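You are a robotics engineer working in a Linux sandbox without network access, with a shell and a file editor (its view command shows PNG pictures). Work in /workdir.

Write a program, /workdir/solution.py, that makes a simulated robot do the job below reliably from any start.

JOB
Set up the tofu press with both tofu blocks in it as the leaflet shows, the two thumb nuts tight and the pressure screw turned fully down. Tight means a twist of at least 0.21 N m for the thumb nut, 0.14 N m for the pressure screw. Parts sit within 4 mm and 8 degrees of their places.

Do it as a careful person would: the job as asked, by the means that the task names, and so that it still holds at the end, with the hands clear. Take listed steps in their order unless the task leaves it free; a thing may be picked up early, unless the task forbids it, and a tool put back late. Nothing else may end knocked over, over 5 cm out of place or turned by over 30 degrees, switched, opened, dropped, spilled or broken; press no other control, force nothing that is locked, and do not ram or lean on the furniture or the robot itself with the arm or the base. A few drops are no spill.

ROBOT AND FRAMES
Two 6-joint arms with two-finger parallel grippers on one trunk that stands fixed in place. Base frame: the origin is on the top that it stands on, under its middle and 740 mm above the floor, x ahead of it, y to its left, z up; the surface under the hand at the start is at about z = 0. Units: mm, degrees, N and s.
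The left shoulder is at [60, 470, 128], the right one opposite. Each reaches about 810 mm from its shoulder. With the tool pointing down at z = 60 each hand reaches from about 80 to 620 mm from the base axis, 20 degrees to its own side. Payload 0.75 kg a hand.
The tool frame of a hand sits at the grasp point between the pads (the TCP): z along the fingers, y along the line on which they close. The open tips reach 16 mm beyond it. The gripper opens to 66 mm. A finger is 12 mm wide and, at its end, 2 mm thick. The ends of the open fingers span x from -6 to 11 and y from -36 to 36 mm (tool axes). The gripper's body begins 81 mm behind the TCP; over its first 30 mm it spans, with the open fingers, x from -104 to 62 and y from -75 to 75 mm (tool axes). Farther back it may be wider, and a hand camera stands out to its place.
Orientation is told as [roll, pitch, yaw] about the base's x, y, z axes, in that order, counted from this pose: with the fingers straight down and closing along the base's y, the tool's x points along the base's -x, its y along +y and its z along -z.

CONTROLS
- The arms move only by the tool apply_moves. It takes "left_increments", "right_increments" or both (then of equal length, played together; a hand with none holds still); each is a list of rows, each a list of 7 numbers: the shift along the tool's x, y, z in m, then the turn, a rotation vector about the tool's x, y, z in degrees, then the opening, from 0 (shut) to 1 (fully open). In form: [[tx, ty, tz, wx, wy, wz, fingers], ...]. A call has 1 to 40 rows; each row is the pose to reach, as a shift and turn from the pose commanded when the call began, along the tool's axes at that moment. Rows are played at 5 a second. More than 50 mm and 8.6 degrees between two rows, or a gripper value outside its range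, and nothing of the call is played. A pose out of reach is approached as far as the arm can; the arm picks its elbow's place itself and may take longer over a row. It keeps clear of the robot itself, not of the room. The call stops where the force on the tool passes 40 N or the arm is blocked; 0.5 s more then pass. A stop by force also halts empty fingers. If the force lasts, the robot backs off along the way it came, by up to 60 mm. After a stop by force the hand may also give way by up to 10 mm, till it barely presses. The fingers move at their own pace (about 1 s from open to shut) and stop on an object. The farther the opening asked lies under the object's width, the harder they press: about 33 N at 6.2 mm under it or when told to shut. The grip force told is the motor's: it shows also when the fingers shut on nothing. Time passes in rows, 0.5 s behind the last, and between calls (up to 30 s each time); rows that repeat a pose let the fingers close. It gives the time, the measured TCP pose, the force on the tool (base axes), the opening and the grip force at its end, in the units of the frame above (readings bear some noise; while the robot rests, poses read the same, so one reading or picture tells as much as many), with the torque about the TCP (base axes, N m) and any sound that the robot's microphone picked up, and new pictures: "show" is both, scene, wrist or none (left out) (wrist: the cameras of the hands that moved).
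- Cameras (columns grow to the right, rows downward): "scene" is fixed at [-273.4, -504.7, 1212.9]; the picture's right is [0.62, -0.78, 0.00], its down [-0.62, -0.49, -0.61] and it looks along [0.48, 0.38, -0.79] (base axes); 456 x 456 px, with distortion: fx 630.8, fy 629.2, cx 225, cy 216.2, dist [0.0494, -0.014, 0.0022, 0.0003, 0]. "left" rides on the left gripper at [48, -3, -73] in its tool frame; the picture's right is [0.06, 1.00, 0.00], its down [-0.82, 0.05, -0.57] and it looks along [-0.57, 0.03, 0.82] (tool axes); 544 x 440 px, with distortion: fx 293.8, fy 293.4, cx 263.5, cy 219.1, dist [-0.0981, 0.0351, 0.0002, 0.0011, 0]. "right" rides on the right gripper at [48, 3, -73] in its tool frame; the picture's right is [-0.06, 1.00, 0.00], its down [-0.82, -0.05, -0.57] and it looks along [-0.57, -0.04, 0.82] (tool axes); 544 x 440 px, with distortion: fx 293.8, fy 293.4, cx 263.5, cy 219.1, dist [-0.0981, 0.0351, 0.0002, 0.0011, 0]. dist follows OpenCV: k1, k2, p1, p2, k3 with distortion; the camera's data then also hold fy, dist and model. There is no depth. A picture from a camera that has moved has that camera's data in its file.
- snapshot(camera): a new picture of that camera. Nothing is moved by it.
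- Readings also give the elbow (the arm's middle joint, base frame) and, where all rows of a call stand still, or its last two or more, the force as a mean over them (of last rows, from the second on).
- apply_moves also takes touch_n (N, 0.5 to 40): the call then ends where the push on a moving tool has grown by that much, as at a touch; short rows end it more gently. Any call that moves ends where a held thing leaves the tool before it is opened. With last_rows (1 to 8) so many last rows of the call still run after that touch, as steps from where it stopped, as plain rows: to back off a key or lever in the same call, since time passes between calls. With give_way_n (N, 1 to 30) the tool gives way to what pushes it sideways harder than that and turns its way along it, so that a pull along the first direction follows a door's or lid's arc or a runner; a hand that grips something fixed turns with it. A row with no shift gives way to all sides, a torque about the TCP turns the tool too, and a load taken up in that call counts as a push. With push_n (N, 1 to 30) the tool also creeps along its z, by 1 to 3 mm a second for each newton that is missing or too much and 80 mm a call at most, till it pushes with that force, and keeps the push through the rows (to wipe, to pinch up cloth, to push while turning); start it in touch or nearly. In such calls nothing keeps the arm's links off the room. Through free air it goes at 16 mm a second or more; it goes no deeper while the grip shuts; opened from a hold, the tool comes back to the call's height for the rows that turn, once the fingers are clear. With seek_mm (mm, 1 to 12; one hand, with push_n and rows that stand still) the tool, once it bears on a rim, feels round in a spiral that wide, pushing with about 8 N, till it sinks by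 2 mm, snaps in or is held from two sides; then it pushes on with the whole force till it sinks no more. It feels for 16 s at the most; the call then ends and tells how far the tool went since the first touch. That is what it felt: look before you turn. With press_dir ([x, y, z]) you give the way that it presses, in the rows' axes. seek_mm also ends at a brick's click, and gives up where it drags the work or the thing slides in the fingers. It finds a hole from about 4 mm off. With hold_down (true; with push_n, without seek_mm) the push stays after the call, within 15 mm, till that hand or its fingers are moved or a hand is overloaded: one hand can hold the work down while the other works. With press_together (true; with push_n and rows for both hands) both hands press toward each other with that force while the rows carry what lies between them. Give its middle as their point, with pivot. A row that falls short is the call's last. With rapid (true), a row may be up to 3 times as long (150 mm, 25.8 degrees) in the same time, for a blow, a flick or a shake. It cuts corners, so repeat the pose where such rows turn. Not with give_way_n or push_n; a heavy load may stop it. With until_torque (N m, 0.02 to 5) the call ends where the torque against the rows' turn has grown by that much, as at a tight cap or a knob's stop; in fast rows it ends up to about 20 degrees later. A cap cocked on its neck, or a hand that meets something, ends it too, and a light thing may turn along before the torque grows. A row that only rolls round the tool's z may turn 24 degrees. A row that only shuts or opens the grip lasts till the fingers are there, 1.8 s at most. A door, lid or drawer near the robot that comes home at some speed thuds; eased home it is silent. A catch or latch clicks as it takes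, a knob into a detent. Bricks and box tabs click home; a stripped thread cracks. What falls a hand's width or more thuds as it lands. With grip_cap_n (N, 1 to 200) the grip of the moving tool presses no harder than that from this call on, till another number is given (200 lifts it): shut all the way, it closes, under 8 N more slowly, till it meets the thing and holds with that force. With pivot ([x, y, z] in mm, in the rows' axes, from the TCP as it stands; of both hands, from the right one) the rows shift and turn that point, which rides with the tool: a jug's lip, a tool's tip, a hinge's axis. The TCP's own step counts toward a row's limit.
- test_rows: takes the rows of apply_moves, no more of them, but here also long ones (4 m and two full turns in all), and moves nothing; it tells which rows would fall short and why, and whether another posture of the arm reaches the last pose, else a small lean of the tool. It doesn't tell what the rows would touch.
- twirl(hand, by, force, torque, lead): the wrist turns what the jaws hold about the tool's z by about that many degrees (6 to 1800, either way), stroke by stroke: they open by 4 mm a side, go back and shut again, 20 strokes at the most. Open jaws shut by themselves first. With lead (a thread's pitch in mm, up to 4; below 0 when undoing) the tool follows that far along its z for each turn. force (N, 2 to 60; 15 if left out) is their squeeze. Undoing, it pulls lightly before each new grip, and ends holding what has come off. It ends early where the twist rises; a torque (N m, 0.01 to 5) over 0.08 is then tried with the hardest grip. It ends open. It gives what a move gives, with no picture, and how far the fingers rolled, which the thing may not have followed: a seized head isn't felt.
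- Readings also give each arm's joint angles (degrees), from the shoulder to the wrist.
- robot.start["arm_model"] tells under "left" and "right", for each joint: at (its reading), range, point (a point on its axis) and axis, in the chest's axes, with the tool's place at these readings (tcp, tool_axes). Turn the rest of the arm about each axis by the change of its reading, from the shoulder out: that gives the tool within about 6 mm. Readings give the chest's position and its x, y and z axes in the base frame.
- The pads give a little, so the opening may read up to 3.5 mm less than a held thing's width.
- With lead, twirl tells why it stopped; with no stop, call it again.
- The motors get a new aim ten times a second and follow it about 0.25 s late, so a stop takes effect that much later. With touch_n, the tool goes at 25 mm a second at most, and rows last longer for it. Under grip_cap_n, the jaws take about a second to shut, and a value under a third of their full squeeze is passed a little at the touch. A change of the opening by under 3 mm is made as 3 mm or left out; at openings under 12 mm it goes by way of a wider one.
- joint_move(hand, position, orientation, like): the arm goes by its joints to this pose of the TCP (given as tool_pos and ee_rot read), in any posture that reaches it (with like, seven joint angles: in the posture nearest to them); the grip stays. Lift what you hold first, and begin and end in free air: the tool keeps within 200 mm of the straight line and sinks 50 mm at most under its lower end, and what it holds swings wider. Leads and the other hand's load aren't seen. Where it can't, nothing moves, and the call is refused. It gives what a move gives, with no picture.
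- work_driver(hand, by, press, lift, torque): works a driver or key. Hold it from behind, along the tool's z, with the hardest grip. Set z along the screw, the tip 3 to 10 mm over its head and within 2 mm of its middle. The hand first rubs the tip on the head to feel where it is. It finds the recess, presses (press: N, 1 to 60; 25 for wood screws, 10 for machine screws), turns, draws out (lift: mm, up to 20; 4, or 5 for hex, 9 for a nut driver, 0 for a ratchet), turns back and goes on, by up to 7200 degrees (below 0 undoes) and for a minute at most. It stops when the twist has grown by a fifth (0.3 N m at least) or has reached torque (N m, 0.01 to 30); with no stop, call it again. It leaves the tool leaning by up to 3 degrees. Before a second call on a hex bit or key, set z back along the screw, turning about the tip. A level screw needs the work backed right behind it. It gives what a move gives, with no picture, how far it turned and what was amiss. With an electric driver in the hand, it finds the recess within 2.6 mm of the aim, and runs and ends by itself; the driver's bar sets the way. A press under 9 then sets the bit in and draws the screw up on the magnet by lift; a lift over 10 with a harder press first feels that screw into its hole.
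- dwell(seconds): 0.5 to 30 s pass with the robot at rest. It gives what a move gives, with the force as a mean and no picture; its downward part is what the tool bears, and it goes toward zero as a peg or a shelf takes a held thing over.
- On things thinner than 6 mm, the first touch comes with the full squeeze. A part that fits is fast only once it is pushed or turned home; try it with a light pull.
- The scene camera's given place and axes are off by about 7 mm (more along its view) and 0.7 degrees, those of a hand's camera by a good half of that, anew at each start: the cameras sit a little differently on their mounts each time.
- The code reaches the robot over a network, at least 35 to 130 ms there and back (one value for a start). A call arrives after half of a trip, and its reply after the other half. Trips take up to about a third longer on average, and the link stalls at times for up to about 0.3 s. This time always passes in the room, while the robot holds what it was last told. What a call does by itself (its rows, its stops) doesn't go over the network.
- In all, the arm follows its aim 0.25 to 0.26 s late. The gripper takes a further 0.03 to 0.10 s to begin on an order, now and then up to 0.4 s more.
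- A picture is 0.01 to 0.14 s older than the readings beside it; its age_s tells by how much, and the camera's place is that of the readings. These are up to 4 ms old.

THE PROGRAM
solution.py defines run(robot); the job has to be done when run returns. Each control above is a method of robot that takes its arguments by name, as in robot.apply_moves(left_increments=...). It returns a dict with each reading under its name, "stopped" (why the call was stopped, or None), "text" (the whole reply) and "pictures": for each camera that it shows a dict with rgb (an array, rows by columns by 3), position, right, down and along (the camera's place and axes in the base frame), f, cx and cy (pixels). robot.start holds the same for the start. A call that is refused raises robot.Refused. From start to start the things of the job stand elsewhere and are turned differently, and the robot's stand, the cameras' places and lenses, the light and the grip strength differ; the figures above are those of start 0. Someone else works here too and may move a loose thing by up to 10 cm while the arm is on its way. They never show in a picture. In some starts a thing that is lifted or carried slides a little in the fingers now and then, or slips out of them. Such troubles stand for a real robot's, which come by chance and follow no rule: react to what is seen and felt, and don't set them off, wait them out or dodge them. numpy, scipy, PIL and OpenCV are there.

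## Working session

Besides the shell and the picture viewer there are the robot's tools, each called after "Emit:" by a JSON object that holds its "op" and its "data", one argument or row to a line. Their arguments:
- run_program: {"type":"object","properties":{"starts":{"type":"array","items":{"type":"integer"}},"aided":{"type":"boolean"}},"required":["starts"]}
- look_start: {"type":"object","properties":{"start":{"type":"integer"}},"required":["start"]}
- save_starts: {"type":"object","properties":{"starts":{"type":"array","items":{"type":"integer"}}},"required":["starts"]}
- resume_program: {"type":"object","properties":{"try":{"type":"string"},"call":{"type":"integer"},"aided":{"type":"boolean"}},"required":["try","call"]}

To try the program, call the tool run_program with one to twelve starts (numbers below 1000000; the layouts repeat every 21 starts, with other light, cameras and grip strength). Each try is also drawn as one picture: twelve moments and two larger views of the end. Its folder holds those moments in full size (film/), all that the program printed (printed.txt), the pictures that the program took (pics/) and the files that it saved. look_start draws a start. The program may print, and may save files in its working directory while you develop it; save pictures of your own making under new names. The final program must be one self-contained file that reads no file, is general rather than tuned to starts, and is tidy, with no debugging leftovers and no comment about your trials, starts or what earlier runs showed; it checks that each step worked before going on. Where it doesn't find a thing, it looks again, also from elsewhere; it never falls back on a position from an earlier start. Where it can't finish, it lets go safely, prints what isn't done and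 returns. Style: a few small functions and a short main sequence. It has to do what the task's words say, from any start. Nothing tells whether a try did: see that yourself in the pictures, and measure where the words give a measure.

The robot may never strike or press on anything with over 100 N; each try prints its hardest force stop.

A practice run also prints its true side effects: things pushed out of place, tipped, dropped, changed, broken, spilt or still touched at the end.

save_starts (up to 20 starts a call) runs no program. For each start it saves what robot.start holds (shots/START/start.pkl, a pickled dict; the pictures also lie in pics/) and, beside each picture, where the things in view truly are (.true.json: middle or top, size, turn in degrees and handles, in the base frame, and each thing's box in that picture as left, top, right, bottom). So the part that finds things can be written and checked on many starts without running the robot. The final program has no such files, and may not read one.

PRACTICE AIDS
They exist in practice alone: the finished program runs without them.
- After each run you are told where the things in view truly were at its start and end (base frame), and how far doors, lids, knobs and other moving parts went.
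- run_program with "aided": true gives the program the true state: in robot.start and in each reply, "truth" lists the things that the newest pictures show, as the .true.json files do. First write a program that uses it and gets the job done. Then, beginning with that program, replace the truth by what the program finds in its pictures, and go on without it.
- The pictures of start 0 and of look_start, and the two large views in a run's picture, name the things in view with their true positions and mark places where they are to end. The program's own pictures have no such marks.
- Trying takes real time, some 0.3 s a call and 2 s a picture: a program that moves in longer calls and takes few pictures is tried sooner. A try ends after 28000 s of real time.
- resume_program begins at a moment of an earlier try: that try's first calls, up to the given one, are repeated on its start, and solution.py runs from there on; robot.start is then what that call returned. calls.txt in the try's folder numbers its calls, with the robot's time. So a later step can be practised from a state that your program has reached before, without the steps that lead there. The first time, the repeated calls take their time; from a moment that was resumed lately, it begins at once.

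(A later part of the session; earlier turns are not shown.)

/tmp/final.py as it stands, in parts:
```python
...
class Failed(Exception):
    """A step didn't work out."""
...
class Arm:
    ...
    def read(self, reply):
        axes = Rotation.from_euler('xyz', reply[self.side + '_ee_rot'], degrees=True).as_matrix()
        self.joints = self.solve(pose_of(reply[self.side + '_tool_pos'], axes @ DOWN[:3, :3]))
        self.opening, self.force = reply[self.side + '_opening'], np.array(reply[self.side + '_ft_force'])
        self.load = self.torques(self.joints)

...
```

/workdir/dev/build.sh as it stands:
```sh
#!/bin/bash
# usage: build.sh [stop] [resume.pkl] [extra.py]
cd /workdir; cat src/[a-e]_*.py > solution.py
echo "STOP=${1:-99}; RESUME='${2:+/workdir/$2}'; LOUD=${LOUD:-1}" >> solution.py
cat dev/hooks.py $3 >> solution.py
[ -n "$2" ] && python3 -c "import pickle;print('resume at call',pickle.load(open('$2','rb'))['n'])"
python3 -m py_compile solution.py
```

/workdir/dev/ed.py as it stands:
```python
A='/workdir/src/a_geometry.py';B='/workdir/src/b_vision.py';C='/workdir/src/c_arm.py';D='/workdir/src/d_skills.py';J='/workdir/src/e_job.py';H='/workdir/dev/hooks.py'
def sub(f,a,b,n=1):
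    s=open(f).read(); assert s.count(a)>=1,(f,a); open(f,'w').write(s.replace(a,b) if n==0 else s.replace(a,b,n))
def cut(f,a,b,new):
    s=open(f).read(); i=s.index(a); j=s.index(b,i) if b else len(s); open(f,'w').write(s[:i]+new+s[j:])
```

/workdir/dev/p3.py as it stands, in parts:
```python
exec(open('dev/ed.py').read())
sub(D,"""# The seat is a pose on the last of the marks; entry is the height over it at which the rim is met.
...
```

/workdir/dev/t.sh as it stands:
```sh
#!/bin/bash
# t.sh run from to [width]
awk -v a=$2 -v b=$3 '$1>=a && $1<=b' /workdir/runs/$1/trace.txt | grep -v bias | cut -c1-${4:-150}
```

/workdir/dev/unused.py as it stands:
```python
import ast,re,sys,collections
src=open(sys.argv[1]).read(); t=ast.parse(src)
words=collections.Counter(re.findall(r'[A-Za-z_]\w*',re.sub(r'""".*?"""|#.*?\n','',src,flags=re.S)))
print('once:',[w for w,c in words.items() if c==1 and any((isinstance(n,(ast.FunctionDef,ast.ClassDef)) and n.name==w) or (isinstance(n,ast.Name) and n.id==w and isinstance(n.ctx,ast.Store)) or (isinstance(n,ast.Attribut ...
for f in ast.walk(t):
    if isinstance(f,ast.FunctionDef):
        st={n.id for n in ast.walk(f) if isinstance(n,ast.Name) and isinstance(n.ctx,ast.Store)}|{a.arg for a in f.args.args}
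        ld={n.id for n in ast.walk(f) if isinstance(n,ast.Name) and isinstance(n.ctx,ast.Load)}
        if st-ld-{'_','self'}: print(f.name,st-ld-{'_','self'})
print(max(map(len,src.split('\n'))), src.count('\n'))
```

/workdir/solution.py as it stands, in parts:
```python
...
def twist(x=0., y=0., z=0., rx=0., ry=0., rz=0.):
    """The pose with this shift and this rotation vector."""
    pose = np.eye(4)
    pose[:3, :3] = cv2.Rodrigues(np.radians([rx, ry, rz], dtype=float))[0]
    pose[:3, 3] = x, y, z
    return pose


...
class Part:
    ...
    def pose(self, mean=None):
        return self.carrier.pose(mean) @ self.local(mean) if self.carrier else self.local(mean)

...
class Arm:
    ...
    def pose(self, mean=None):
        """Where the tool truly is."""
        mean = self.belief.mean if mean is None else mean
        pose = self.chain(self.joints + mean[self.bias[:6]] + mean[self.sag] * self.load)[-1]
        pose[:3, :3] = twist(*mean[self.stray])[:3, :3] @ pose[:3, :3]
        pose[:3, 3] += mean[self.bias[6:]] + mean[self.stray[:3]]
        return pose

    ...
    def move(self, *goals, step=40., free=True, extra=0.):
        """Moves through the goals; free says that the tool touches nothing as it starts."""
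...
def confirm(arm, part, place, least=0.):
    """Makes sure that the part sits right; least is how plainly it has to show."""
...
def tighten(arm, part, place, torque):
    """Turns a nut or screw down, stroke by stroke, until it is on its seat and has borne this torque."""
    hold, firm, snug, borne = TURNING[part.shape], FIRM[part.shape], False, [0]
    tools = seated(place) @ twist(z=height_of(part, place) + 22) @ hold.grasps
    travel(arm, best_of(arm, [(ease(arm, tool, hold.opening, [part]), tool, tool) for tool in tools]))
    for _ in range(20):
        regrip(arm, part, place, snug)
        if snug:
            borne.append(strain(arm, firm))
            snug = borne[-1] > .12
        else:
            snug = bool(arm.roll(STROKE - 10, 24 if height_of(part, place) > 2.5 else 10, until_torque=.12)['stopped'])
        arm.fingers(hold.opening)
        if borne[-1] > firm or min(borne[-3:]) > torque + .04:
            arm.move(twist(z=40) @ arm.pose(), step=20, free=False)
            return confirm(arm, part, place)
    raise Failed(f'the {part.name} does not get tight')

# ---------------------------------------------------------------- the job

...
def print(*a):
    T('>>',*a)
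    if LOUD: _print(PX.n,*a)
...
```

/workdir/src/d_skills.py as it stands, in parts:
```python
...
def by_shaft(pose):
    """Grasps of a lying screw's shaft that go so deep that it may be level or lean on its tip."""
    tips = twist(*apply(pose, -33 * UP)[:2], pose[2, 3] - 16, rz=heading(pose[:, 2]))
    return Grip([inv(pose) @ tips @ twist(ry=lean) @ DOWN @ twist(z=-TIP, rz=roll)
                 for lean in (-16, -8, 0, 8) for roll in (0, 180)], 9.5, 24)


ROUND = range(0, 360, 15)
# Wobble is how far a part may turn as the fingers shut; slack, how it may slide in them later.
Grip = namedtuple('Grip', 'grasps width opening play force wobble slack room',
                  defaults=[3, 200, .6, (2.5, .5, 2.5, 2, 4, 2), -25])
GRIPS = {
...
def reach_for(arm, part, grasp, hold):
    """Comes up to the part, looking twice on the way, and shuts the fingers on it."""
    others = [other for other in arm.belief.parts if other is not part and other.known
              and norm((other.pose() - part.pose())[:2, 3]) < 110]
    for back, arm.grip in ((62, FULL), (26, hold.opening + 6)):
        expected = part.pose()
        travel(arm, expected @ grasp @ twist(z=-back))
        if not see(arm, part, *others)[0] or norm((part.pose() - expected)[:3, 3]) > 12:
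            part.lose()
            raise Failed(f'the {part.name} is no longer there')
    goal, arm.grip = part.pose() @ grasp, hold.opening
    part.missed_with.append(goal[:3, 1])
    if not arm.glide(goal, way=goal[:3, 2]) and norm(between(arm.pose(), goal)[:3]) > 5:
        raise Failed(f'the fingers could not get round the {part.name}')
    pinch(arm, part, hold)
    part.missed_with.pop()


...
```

View /workdir/runs/054_start191/film.png

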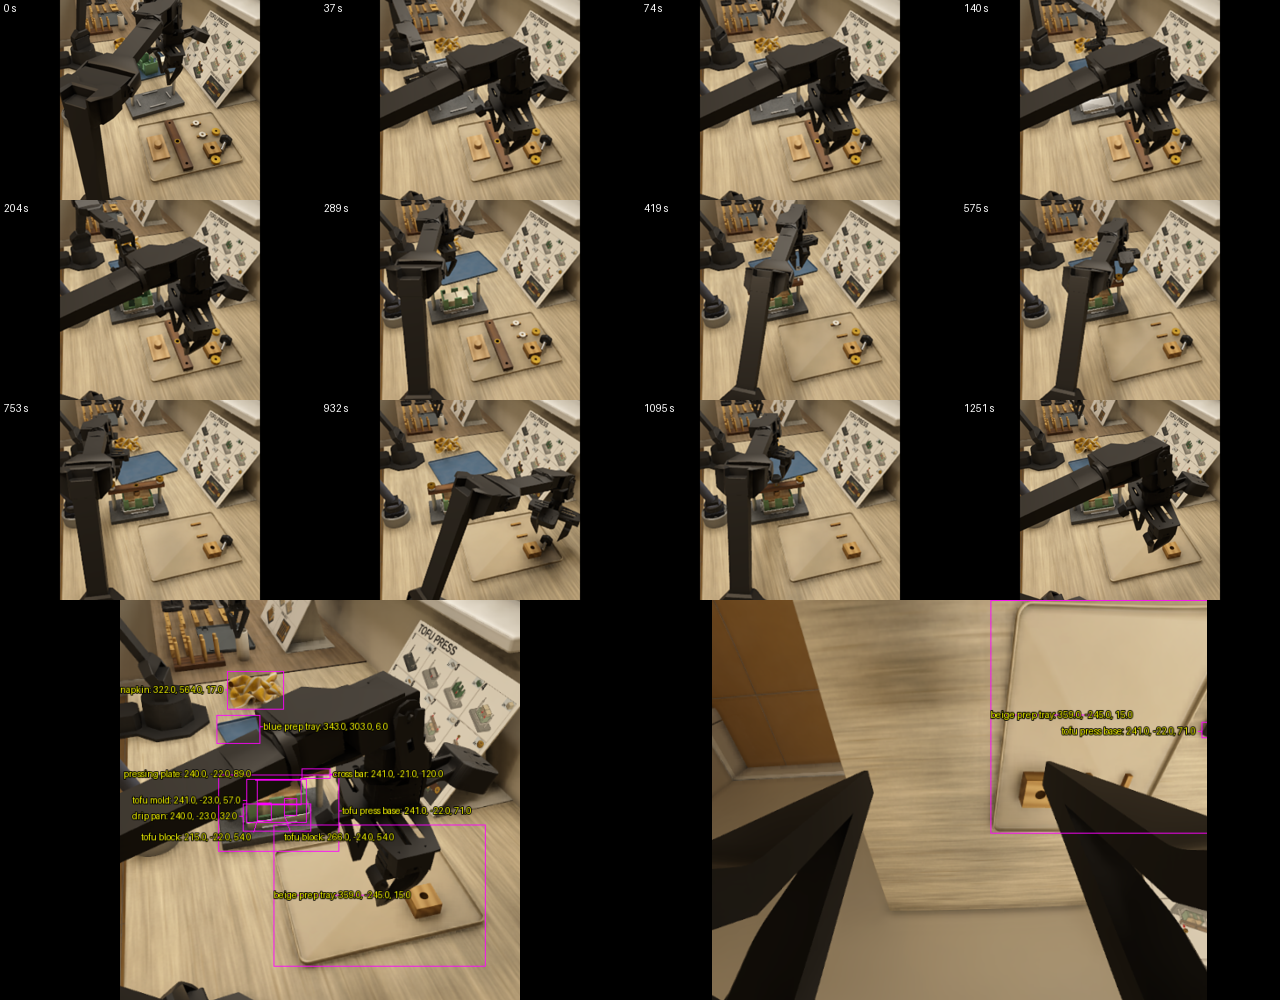

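```bash
cd /workdir && dev/t.sh 054_start191 846 852 190 | grep -v "apply.*M 0.[0-9]* op 38" | head -20; echo; dev/t.sh 054_start192 360 374 170 | grep -v "obs [bcnw]\|bias" | head -30;  echo; dev/t.sh 054_start192 690 745 150 | grep -v "obs [bcnwtd]\|bias" | head -75
```

```text
847 >> strain 0.55
848 apply r [237.4 -16.9 163.8] F [1.4 0.6 2.1] M 0.09 op 58.3 0.0 
849 apply r [236.2 -19.1 202.1] F [-2.7 -6.2 -2.9] M -0.1 op 58.3 0.1 
850 apply r [236.3 -18.6 205.9] F [-1.4 -4.3 -1.9] M 0.06 op 66.1 0.0 
851    obs base 0.7890870940711991 r0.79 s0.98/165 shift [ 0.   0.1 -0.  -0.  -0.  -0.1] at [239.9 -22.2  -0.2]
851    obs cross bar 0.6697300529881649 r0.67 s0.74/105 r0.73 s0.92/105 shift [-0. -0.  0.  0.  0.  0.] at [239.9 -21.6 113.3]
851    obs pressure screw 0.8445336790791234 r0.83 s0.65/48 r0.78 s0.80/48 r0.84 s0.93/48 shift [ 1.3 -1.6  2.8 -0.3  0.2  1.6] at [240.9 -23.3 158.7]
851 >> off pressure screw [ 1.3 -1.6  2.8 -0.3  0.2  1.6]
851 >> pressure screw: the pressure screw does not sit right
852 apply l [259.  422.7 261. ] F [ 0.3  0.  -0.4] M 0.01 op 65.5 0.1 

360 test every row is in reach
361 apply r [ 499.5 -215.3   92.6] F [1.6 0.9 2.4] M -0.07 op 65.9 0.1 
362    obs thumb nut 0.9220240244156002 r0.92 s0.93/60 shift [ 0.5  0.2 -0.2  0.  -0.  -0.2] at [ 497.5 -211.5    3.1]
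362    obs pressure screw 0.6866859407591442 r0.69 s0.88/28 r0.70 s0.68/39 r0.67 s1.00/25 shift [ 3.1  0.6  7.3  0.7 -2.8 -1.2] at [ 537.4 -271.6   19.8]
363 apply r [ 498.1 -212.5   53.5] F [ 1.6 -0.3  2.6] M 0.07 op 49.9 0.1 
364    obs thumb nut 0.9239913791289305 r0.92 s0.98/60 shift [ 0.1  0.   0.   0.  -0.   0.1] at [ 497.4 -211.5    3.3]
364    obs pressure screw 0.636675487990875 r0.64 s0.84/22 r0.67 s0.96/22 shift [-0.   0.   0.1 -0.  -0.   0.6] at [ 537.5 -271.6   19.9]
365 apply r [ 498.4 -212.3   48.8] F [0.6 0.2 1.3] M 0.04 op 43.7 0.1 
366 apply r [ 498.3 -212.7   44.2] F [1.  0.6 1.5] M 0.0 op 43.7 0.0 
367 apply r [ 498.1 -212.8   40. ] F [1.3 0.4 2.6] M 0.0 op 43.7 0.1 
368 apply r [ 497.6 -212.9   35. ] F [ 0.3 -0.4  1.8] M 0.04 op 43.7 0.0 
369 apply r [ 497.7 -212.9   29.9] F [-3.3 -2.2  1.3] M -0.01 op 43.7 0.1 
370 apply r [ 500.1 -212.4   29.3] F [0.8 1.7 2.3] M 0.03 op 43.7 0.1 
371 apply r [ 498.9 -213.2   26.4] F [3.  1.4 1.7] M 0.0 op 44.1 1.2 
371    glide True [-0.5  0.4  0.7] [-0.6 -0.1 -0. ]
372 apply r [ 500.1 -213.7   26.3] F [3.5 1.3 5.7] M 0.16 op 32.0 29.6 {'grip_cap_n': 200}
373 apply r [ 500.  -213.7   26.3] F [3.7 1.1 5.3] M 0.13 op 32.0 30.2 
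373 >> first nut: the fingers shut to 32 mm on the thumb nut
374 apply l [263.3 427.4 261.4] F [-0.6 -0.5 -0.2] M 0.0 op 65.9 0.0 

690 apply r [ 474.8 -302.2  255.6] F [-6.  -1.8 -2.9] M 0.08 op 65.9 0.1 
691    obs screw holder 0 r0.18 r0.18 r0.21 r0.22 shift [ 0.  0.  0.  0. -0. -0.] at [ 425.7 -356.7    4.1]
691    search SCREW 0.89 [ 539.4 -271.8   20.2]
691    search SCREW 0.87 [ 540.1 -271.5   20.7]
691    search SCREW 0.71 [ 519.3 -276.2   53.5]
692 apply r [ 508.8 -290.   197.6] F [3.1 0.9 2.5] M 0.07 op 65.9 0.0 
693    search SCREW 0.9 [ 539.9 -271.    20. ]
693    search SCREW 0.86 [ 540.8 -271.7   20.8]
693    search SCREW 0.68 [ 521.7 -274.4   52.8]
693    obs pressure screw 0.9003322148548654 r0.90 s0.96/81 shift [ 1.1 -0.   0.2  0.9 -1.3 -0.4] at [ 540.  -271.1   18.8]
694 test every row is in reach
695 apply r [ 482.8 -278.8   68.1] F [ 0.9 -0.6  2. ] M 0.07 op 65.9 0.1 
696    obs pressure screw 0.8648311300600025 r0.86 s0.93/73 shift [-0.3  0.1 -0.3  0.1 -0.4 -2.2] at [ 539.7 -271.    19.1]
697 apply r [ 493.7 -278.9   40.5] F [-4.2 -2.7  1.4] M 0.06 op 30.0 0.1 
698    obs pressure screw 0.8752022850271892 r0.88 s0.96/78 shift [ 0.1  0.1 -0.   0.1 -0.3 -0.9] at [ 539.7 -270.9   19. ]
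699 apply r [ 494.5 -278.7   35.7] F [-5.  -1.2  0.2] M -0.07 op 24.2 0.0 
700 apply r [ 498.  -276.8   32.4] F [-4.7 -2.7  0.7] M 0.01 op 24.2 0.0 
701 apply r [ 498.6 -277.1   28.3] F [-4.5 -2.3  0.6] M -0.1 op 24.2 0.1 
702 apply r [ 499.4 -278.2   25.2] F [-7.5 -3.7  2.2] M 0.13 op 24.2 0.0 
703 apply r [ 499.9 -277.7   25. ] F [-10.4  -4.5   8.4] M 0.07 op 23.4 0.1 
704 apply r [ 500.  -277.4   24.9] F [-15.3  -6.   16.9] M 0.04 op 23.0 0.0 
704    glide False [ 1.7 -0.5 -9.1] [ 0.2  0.2 -0.1]
704 >> pressure screw: the fingers could not get round the pressure screw
705 apply l [263.3 427.4 261.4] F [ 0.3  0.1 -1. ] M 0.0 op 65.9 0.1 
706 apply r [ 503.8 -280.4   25.2] F [-10.8  -4.8  13.9] M -0.02 op 34.3 0.1 
707 apply r [ 500.6 -277.1   63. ] F [-1.4  0.1 -3. ] M -0.05 op 35.1 0.1 
708 apply r [234.5 -58.9 229.1] F [-2.3 -7.9 -3.8] M 0.09 op 65.9 0.1 
710    obs mold 0.7722422627673546 r0.77 s0.81/224 r0.79 s0.83/226 shift [ 0.  0.  0.  0.  0. -0.] at [244.8 -20.   26.1]
711 apply r [ 472.3 -302.9  253.1] F [-6.5 -2.5 -3.5] M 0.05 op 65.9 0.1 
712    obs screw holder 0 r0.44 r0.47 r0.46 r0.46 shift [ 0. -0.  0. -0. -0. -0.] at [ 425.7 -356.7    4.1]
712    search SCREW 0.88 [ 538.9 -271.4   21.9]
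712    search SCREW 0.88 [ 539.8 -272.5   20.9]
712    search SCREW 0.71 [ 519.2 -278.5   53.2]
713 apply r [ 507.9 -286.3  193.1] F [5.5 2.4 2.2] M 0.07 op 65.9 0.1 
714    search SCREW 0.92 [ 540.1 -271.4   19. ]
714    search SCREW 0.85 [ 542.2 -271.    22.2]
714    search SCREW 0.7 [ 521.9 -274.2   52. ]
714    obs pressure screw 0.9167480786903093 r0.92 s0.96/79 shift [ 0.4  0.2  0.2  0.4 -0.1  0.9] at [ 540.3 -271.1   18.6]
715 test every row is in reach
716 apply r [ 484.3 -280.6   71.4] F [ 1.6 -0.8  1.9] M 0.03 op 65.9 0.0 
717    obs pressure screw 0.8666885824847286 r0.87 s0.98/79 shift [-0.2  0.1 -0.4  0.4 -0.2 -1.1] at [ 539.9 -271.1   18.8]
718 apply r [ 493.7 -279.4   40.3] F [1.3 0.2 2.5] M 0.05 op 30.0 0.1 
719    obs pressure screw 0.8838669866652055 r0.88 s0.95/80 shift [-0.1  0.1 -0.1  0.1  0.  -0.3] at [ 539.8 -271.    18.8]
720 apply r [ 495.8 -278.1   37.2] F [-1.4 -1.1  1.4] M -0.02 op 24.2 0.1 
721 apply r [ 496.4 -277.5   32.2] F [-2.7 -2.1  1.5] M -0.07 op 24.2 0.2 
722 apply r [ 497.9 -278.    26.3] F [-6.2 -3.1  1.1] M 0.02 op 24.2 0.1 
723 apply r [ 499.8 -276.7   24.3] F [-3.8 -1.4  1.1] M 0.05 op 24.2 0.0 
724 apply r [ 500.3 -276.5   23.9] F [-9.1 -3.   6.3] M -0.07 op 23.8 0.0 
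724    glide False [ 1.2 -1.1 -8.3] [-0.9 -0.5 -0.1]
724 >> pressure screw: the fingers could not get round the pressure screw
725 apply l [263.3 427.4 261.4] F [-0.3  0.2 -0.5] M -0.03 op 65.9 0.0 
726 apply r [ 500.5 -272.1   23.9] F [-5.4 -0.6  5.7] M 0.02 op 35.9 0.0 
727 apply r [ 500.8 -278.6   67.1] F [-0.4  1.  -3.3] M -0.04 op 35.9 0.0 
728 apply r [233.2 -58.3 230.4] F [-1.6 -8.1 -3.2] M 0.06 op 65.9 0.0 
730    obs mold 0.7907314081860641 r0.79 s0.79/224 r0.82 s0.81/224 shift [ 0.  0. -0.  0. -0. -0.] at [244.9 -19.9  26.1]
731 apply r [ 472.  -303.8  252.7] F [-6.4 -2.4 -3.3] M 0.02 op 65.9 0.0 
732    obs screw holder 0.4790529334263349 r0.48 r0.50 s0.92/12 shift [-0.2 -0.1 -0.  -0.  -0.   0. ] at [ 425.9 -356.6    4.1]
732    search SCREW 0.88 [ 536.9 -273.7   21.6]
732    search SCREW 0.83 [ 539.  -273.    21.3]
732    search SCREW 0.71 [ 517.1 -277.7   54.5]
733 apply r [ 507.9 -287.3  193.8] F [5.3 2.5 1.6] M -0.04 op 65.9 0.0 
734    search SCREW 0.92 [ 537.7 -272.5   22. ]
734    search SCREW 0.86 [ 538.8 -272.3   21. ]
734    search SCREW 0.7 [ 520.8 -276.4   52.3]
734    obs pressure screw 0.9167778493919709 r0.92 s0.94/80 shift [ 1.6 -0.1  0.7  0.9  1.   0.7] at [ 538.4 -272.4   20.5]
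735 test every row is in reach
736 apply r [ 483.2 -281.    72.6] F [ 1.2 -0.4  2.5] M 0.03 op 65.9 0.1 
737    obs pressure screw 0.8630338030607901 r0.86 s0.95/80 shift [0.7 0.2 0.2 0.4 0.3 1.4] at [ 538.6 -272.2   19.8]
738 apply r [ 494.2 -279.8   42.5] F [0.7 1.1 2.8] M -0.09 op 30.0 0.1 
739    obs pressure screw 0.8753031146415956 r0.88 s0.93/79 shift [0.3 0.  0.1 0.2 0.2 0.9] at [ 538.7 -272.1   19.5]
740 apply r [ 495.5 -279.3   38.1] F [-1.6 -0.1  1.8] M 0.08 op 24.2 0.1 
741 apply r [ 495.  -279.5   32.4] F [-4.7 -2.9  0.5] M 0.09 op 24.2 0.0 
742 apply r [ 499.8 -276.5   31.8] F [-2.7  0.   2.1] M 0.08 op 24.2 0.2 
743 apply r [ 497.1 -279.6   21.8] F [-5.5 -2.2  0.3] M 0.04 op 24.2 0.0 
744 apply r [ 499.4 -278.6   19.5] F [-6.  -2.3  0.9] M 0.01 op 24.2 0.1 
```

```bash
cd /workdir && ls runs/054_start192/v069* runs/054_start192/v07[0-6]*; python3 - <<'EOF'
import cv2,numpy as np
ims=[cv2.imread('/workdir/runs/054_start192/v%04d.jpg'%n) for n in (693,696,698,739)]
ims=[cv2.resize(i,None,fx=.8,fy=.8) for i in ims]
cv2.imwrite('/workdir/dev/m1.png',np.vstack([np.hstack(ims[:2]),np.hstack(ims[2:])]))
EOF
```

```text
runs/054_start192/v0691.jpg
runs/054_start192/v0693.jpg
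runs/054_start192/v0696.jpg
runs/054_start192/v0698.jpg
runs/054_start192/v0709.jpg
runs/054_start192/v0710.jpg
runs/054_start192/v0712.jpg
runs/054_start192/v0714.jpg
runs/054_start192/v0717.jpg
runs/054_start192/v0719.jpg
runs/054_start192/v0729.jpg
runs/054_start192/v0730.jpg
runs/054_start192/v0732.jpg
runs/054_start192/v0734.jpg
runs/054_start192/v0737.jpg
runs/054_start192/v0739.jpg
runs/054_start192/v0750.jpg
runs/054_start192/v0764.jpg
runs/054_start192/v0766.jpg
runs/054_start192/v0769.jpg
```

View /workdir/dev/m1.png

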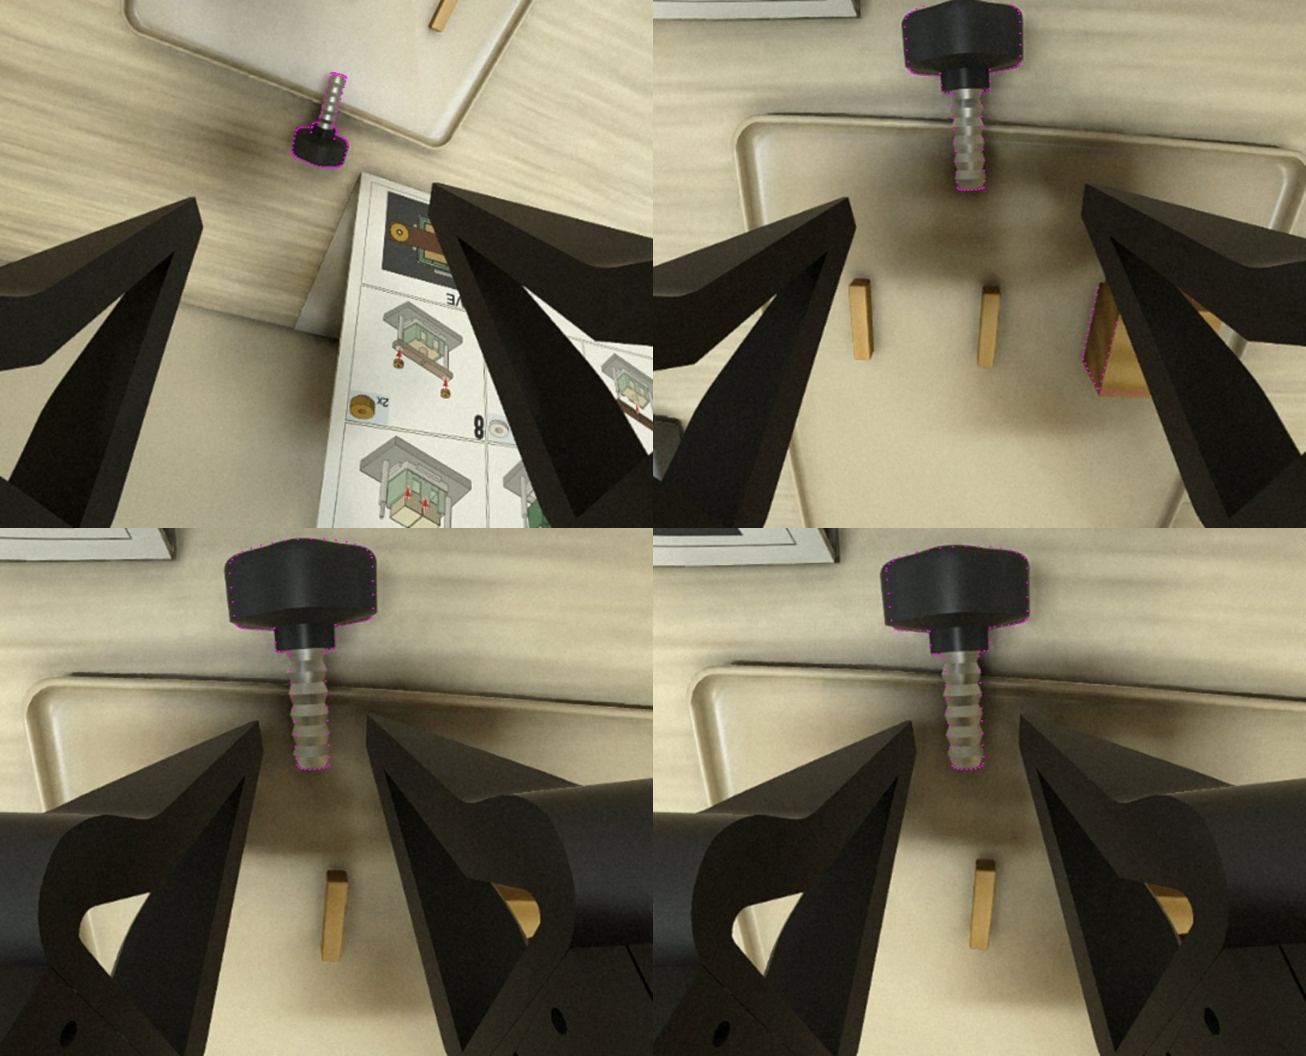

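```bash
cd /workdir && cat > /tmp/e4.py <<'EOF'
exec(open('dev/ed.py').read())
sub(D,"for lean in (-16, -8, 0, 8) for roll in (0, 180)], 9.5, 24)","for lean in (-16, -8, 0, 8) for roll in (0, 180)], 9.5, 24, short=11)")
sub(D,'''# Wobble is how far a part may turn as the fingers shut; slack, how it may slide in them later.
Grip = namedtuple('Grip', 'grasps width opening play force wobble slack room',
                  defaults=[3, 200, .6, (2.5, .5, 2.5, 2, 4, 2), -25])''','''# Wobble is how far a part may turn as the fingers shut; slack, how it may slide in them later;
# room, the least that the hand needs around it; short, how far from the grasp it may be held up.
Grip = namedtuple('Grip', 'grasps width opening play force wobble slack room short',
                  defaults=[3, 200, .6, (2.5, .5, 2.5, 2, 4, 2), -25, 5])''')
sub(D,"goal)[:3]) > 5:\n        raise Failed(f'the fingers could not","goal)[:3]) > hold.short:\n        raise Failed(f'the fingers could not")
EOF
python3 /tmp/e4.py; LOUD=1 dev/build.sh 99 runs/054_start192/ck11.pkl
```

```text
resume at call 689
```

Emit:
{"op": "resume_program", "data": {
  "try": "054_start192",
  "call": 689,
  "aided": true
}}

```text
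start 192: the program ran to its end; ended at 1236 s after 189 calls; force stops 0; side effects: none; picture: runs/055_start192/film.png
truly, at the start (base frame, mm): tofu press base middle [328.0, 19.0, 71.0], turned 115.0 degrees; drip pan middle [268.0, 310.0, 14.0], turned 89.0 degrees; tofu mold middle [374.0, 310.0, 35.0], turned -90.0 degrees; tofu block middle [469.0, 355.0, 24.0], turned -90.0 degrees; tofu block middle [438.0, 216.0, 24.0], turned -90.0 degrees; pressing plate middle [257.0, -286.0, 19.0], turned -93.0 degrees; cross bar middle [327.0, -290.0, 12.0], turned -93.0 degrees; nylon washer middle [429.0, -225.0, 15.0], turned -93.0 degrees; nylon washer middle [426.0, -285.0, 15.0], turned -93.0 degrees; thumb nut middle [497.0, -213.0, 12.0], turned 131.0 degrees; thumb nut middle [483.0, -382.0, 12.0], turned -6.0 degrees; pressure screw middle [517.0, -275.0, 20.0], turned -176.0 degrees; beige prep tray middle [360.0, -292.0, 15.0], turned -93.0 degrees; blue prep tray middle [366.0, 300.0, 6.0], turned -90.0 degrees; tofu press leaflet middle [648.0, -24.0, 133.0], turned -90.0 degrees
truly, at the end (base frame, mm): tofu press base middle [244.0, -18.0, 71.0], turned 170.0 degrees; drip pan middle [244.0, -19.0, 32.0], turned 170.0 degrees; tofu mold middle [244.0, -19.0, 57.0], turned -10.0 degrees; tofu block middle [218.0, -15.0, 54.0], turned -10.0 degrees; tofu block middle [269.0, -24.0, 54.0], turned 170.0 degrees; pressing plate middle [244.0, -19.0, 89.0], turned -10.0 degrees; cross bar middle [244.0, -19.0, 120.0], turned 169.0 degrees; nylon washer middle [335.0, -34.0, 130.0], turned -17.0 degrees; nylon washer middle [154.0, -2.0, 130.0], turned -29.0 degrees; thumb nut middle [335.0, -35.0, 140.0], turned 38.0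 degrees; thumb nut middle [154.0, -2.0, 140.0], turned 51.0 degrees; pressure screw middle [244.0, -19.0, 133.0], turned -118.0 degrees; napkin middle [322.0, 514.0, 17.0], its own corners [[263.0, 577.0, 1.0], [244.0, 437.0, 1.0], [401.0, 448.0, 1.0], [384.0, 594.0, 1.0]], 25% lying open; blue prep tray middle [366.0, 300.0, 6.0], turned -90.0 degrees; beige prep tray middle [358.0, -292.0, 15.0], turned -92.0 degrees; bamboo peg middle [247.0, 775.0, 52.0], turned -90.0 degrees
689 == step 11 pressure screw
874 == end
last step 11 pressure screw calls 878
```

```bash
cd /workdir && cat > /tmp/e5.py <<'EOF'
exec(open('dev/ed.py').read())
sub(D,'''            arm.move(twist(z=40) @ arm.pose(), step=20, free=False)
            return confirm(arm, part, place)
''','''            arm.move(twist(z=40) @ arm.pose(), step=20, free=False)
            confirm(arm, part, place)
            print(f'The {part.name} is down and has borne {borne[-1]:.2f} N m.')
            return
''')
EOF
python3 /tmp/e5.py; cat src/[a-e]_*.py > solution.py; python3 dev/unused.py solution.py; python3 -c "import solution"; cp solution.py dev/final_v1.py
```

```text
once: ['run']
119 1470
```

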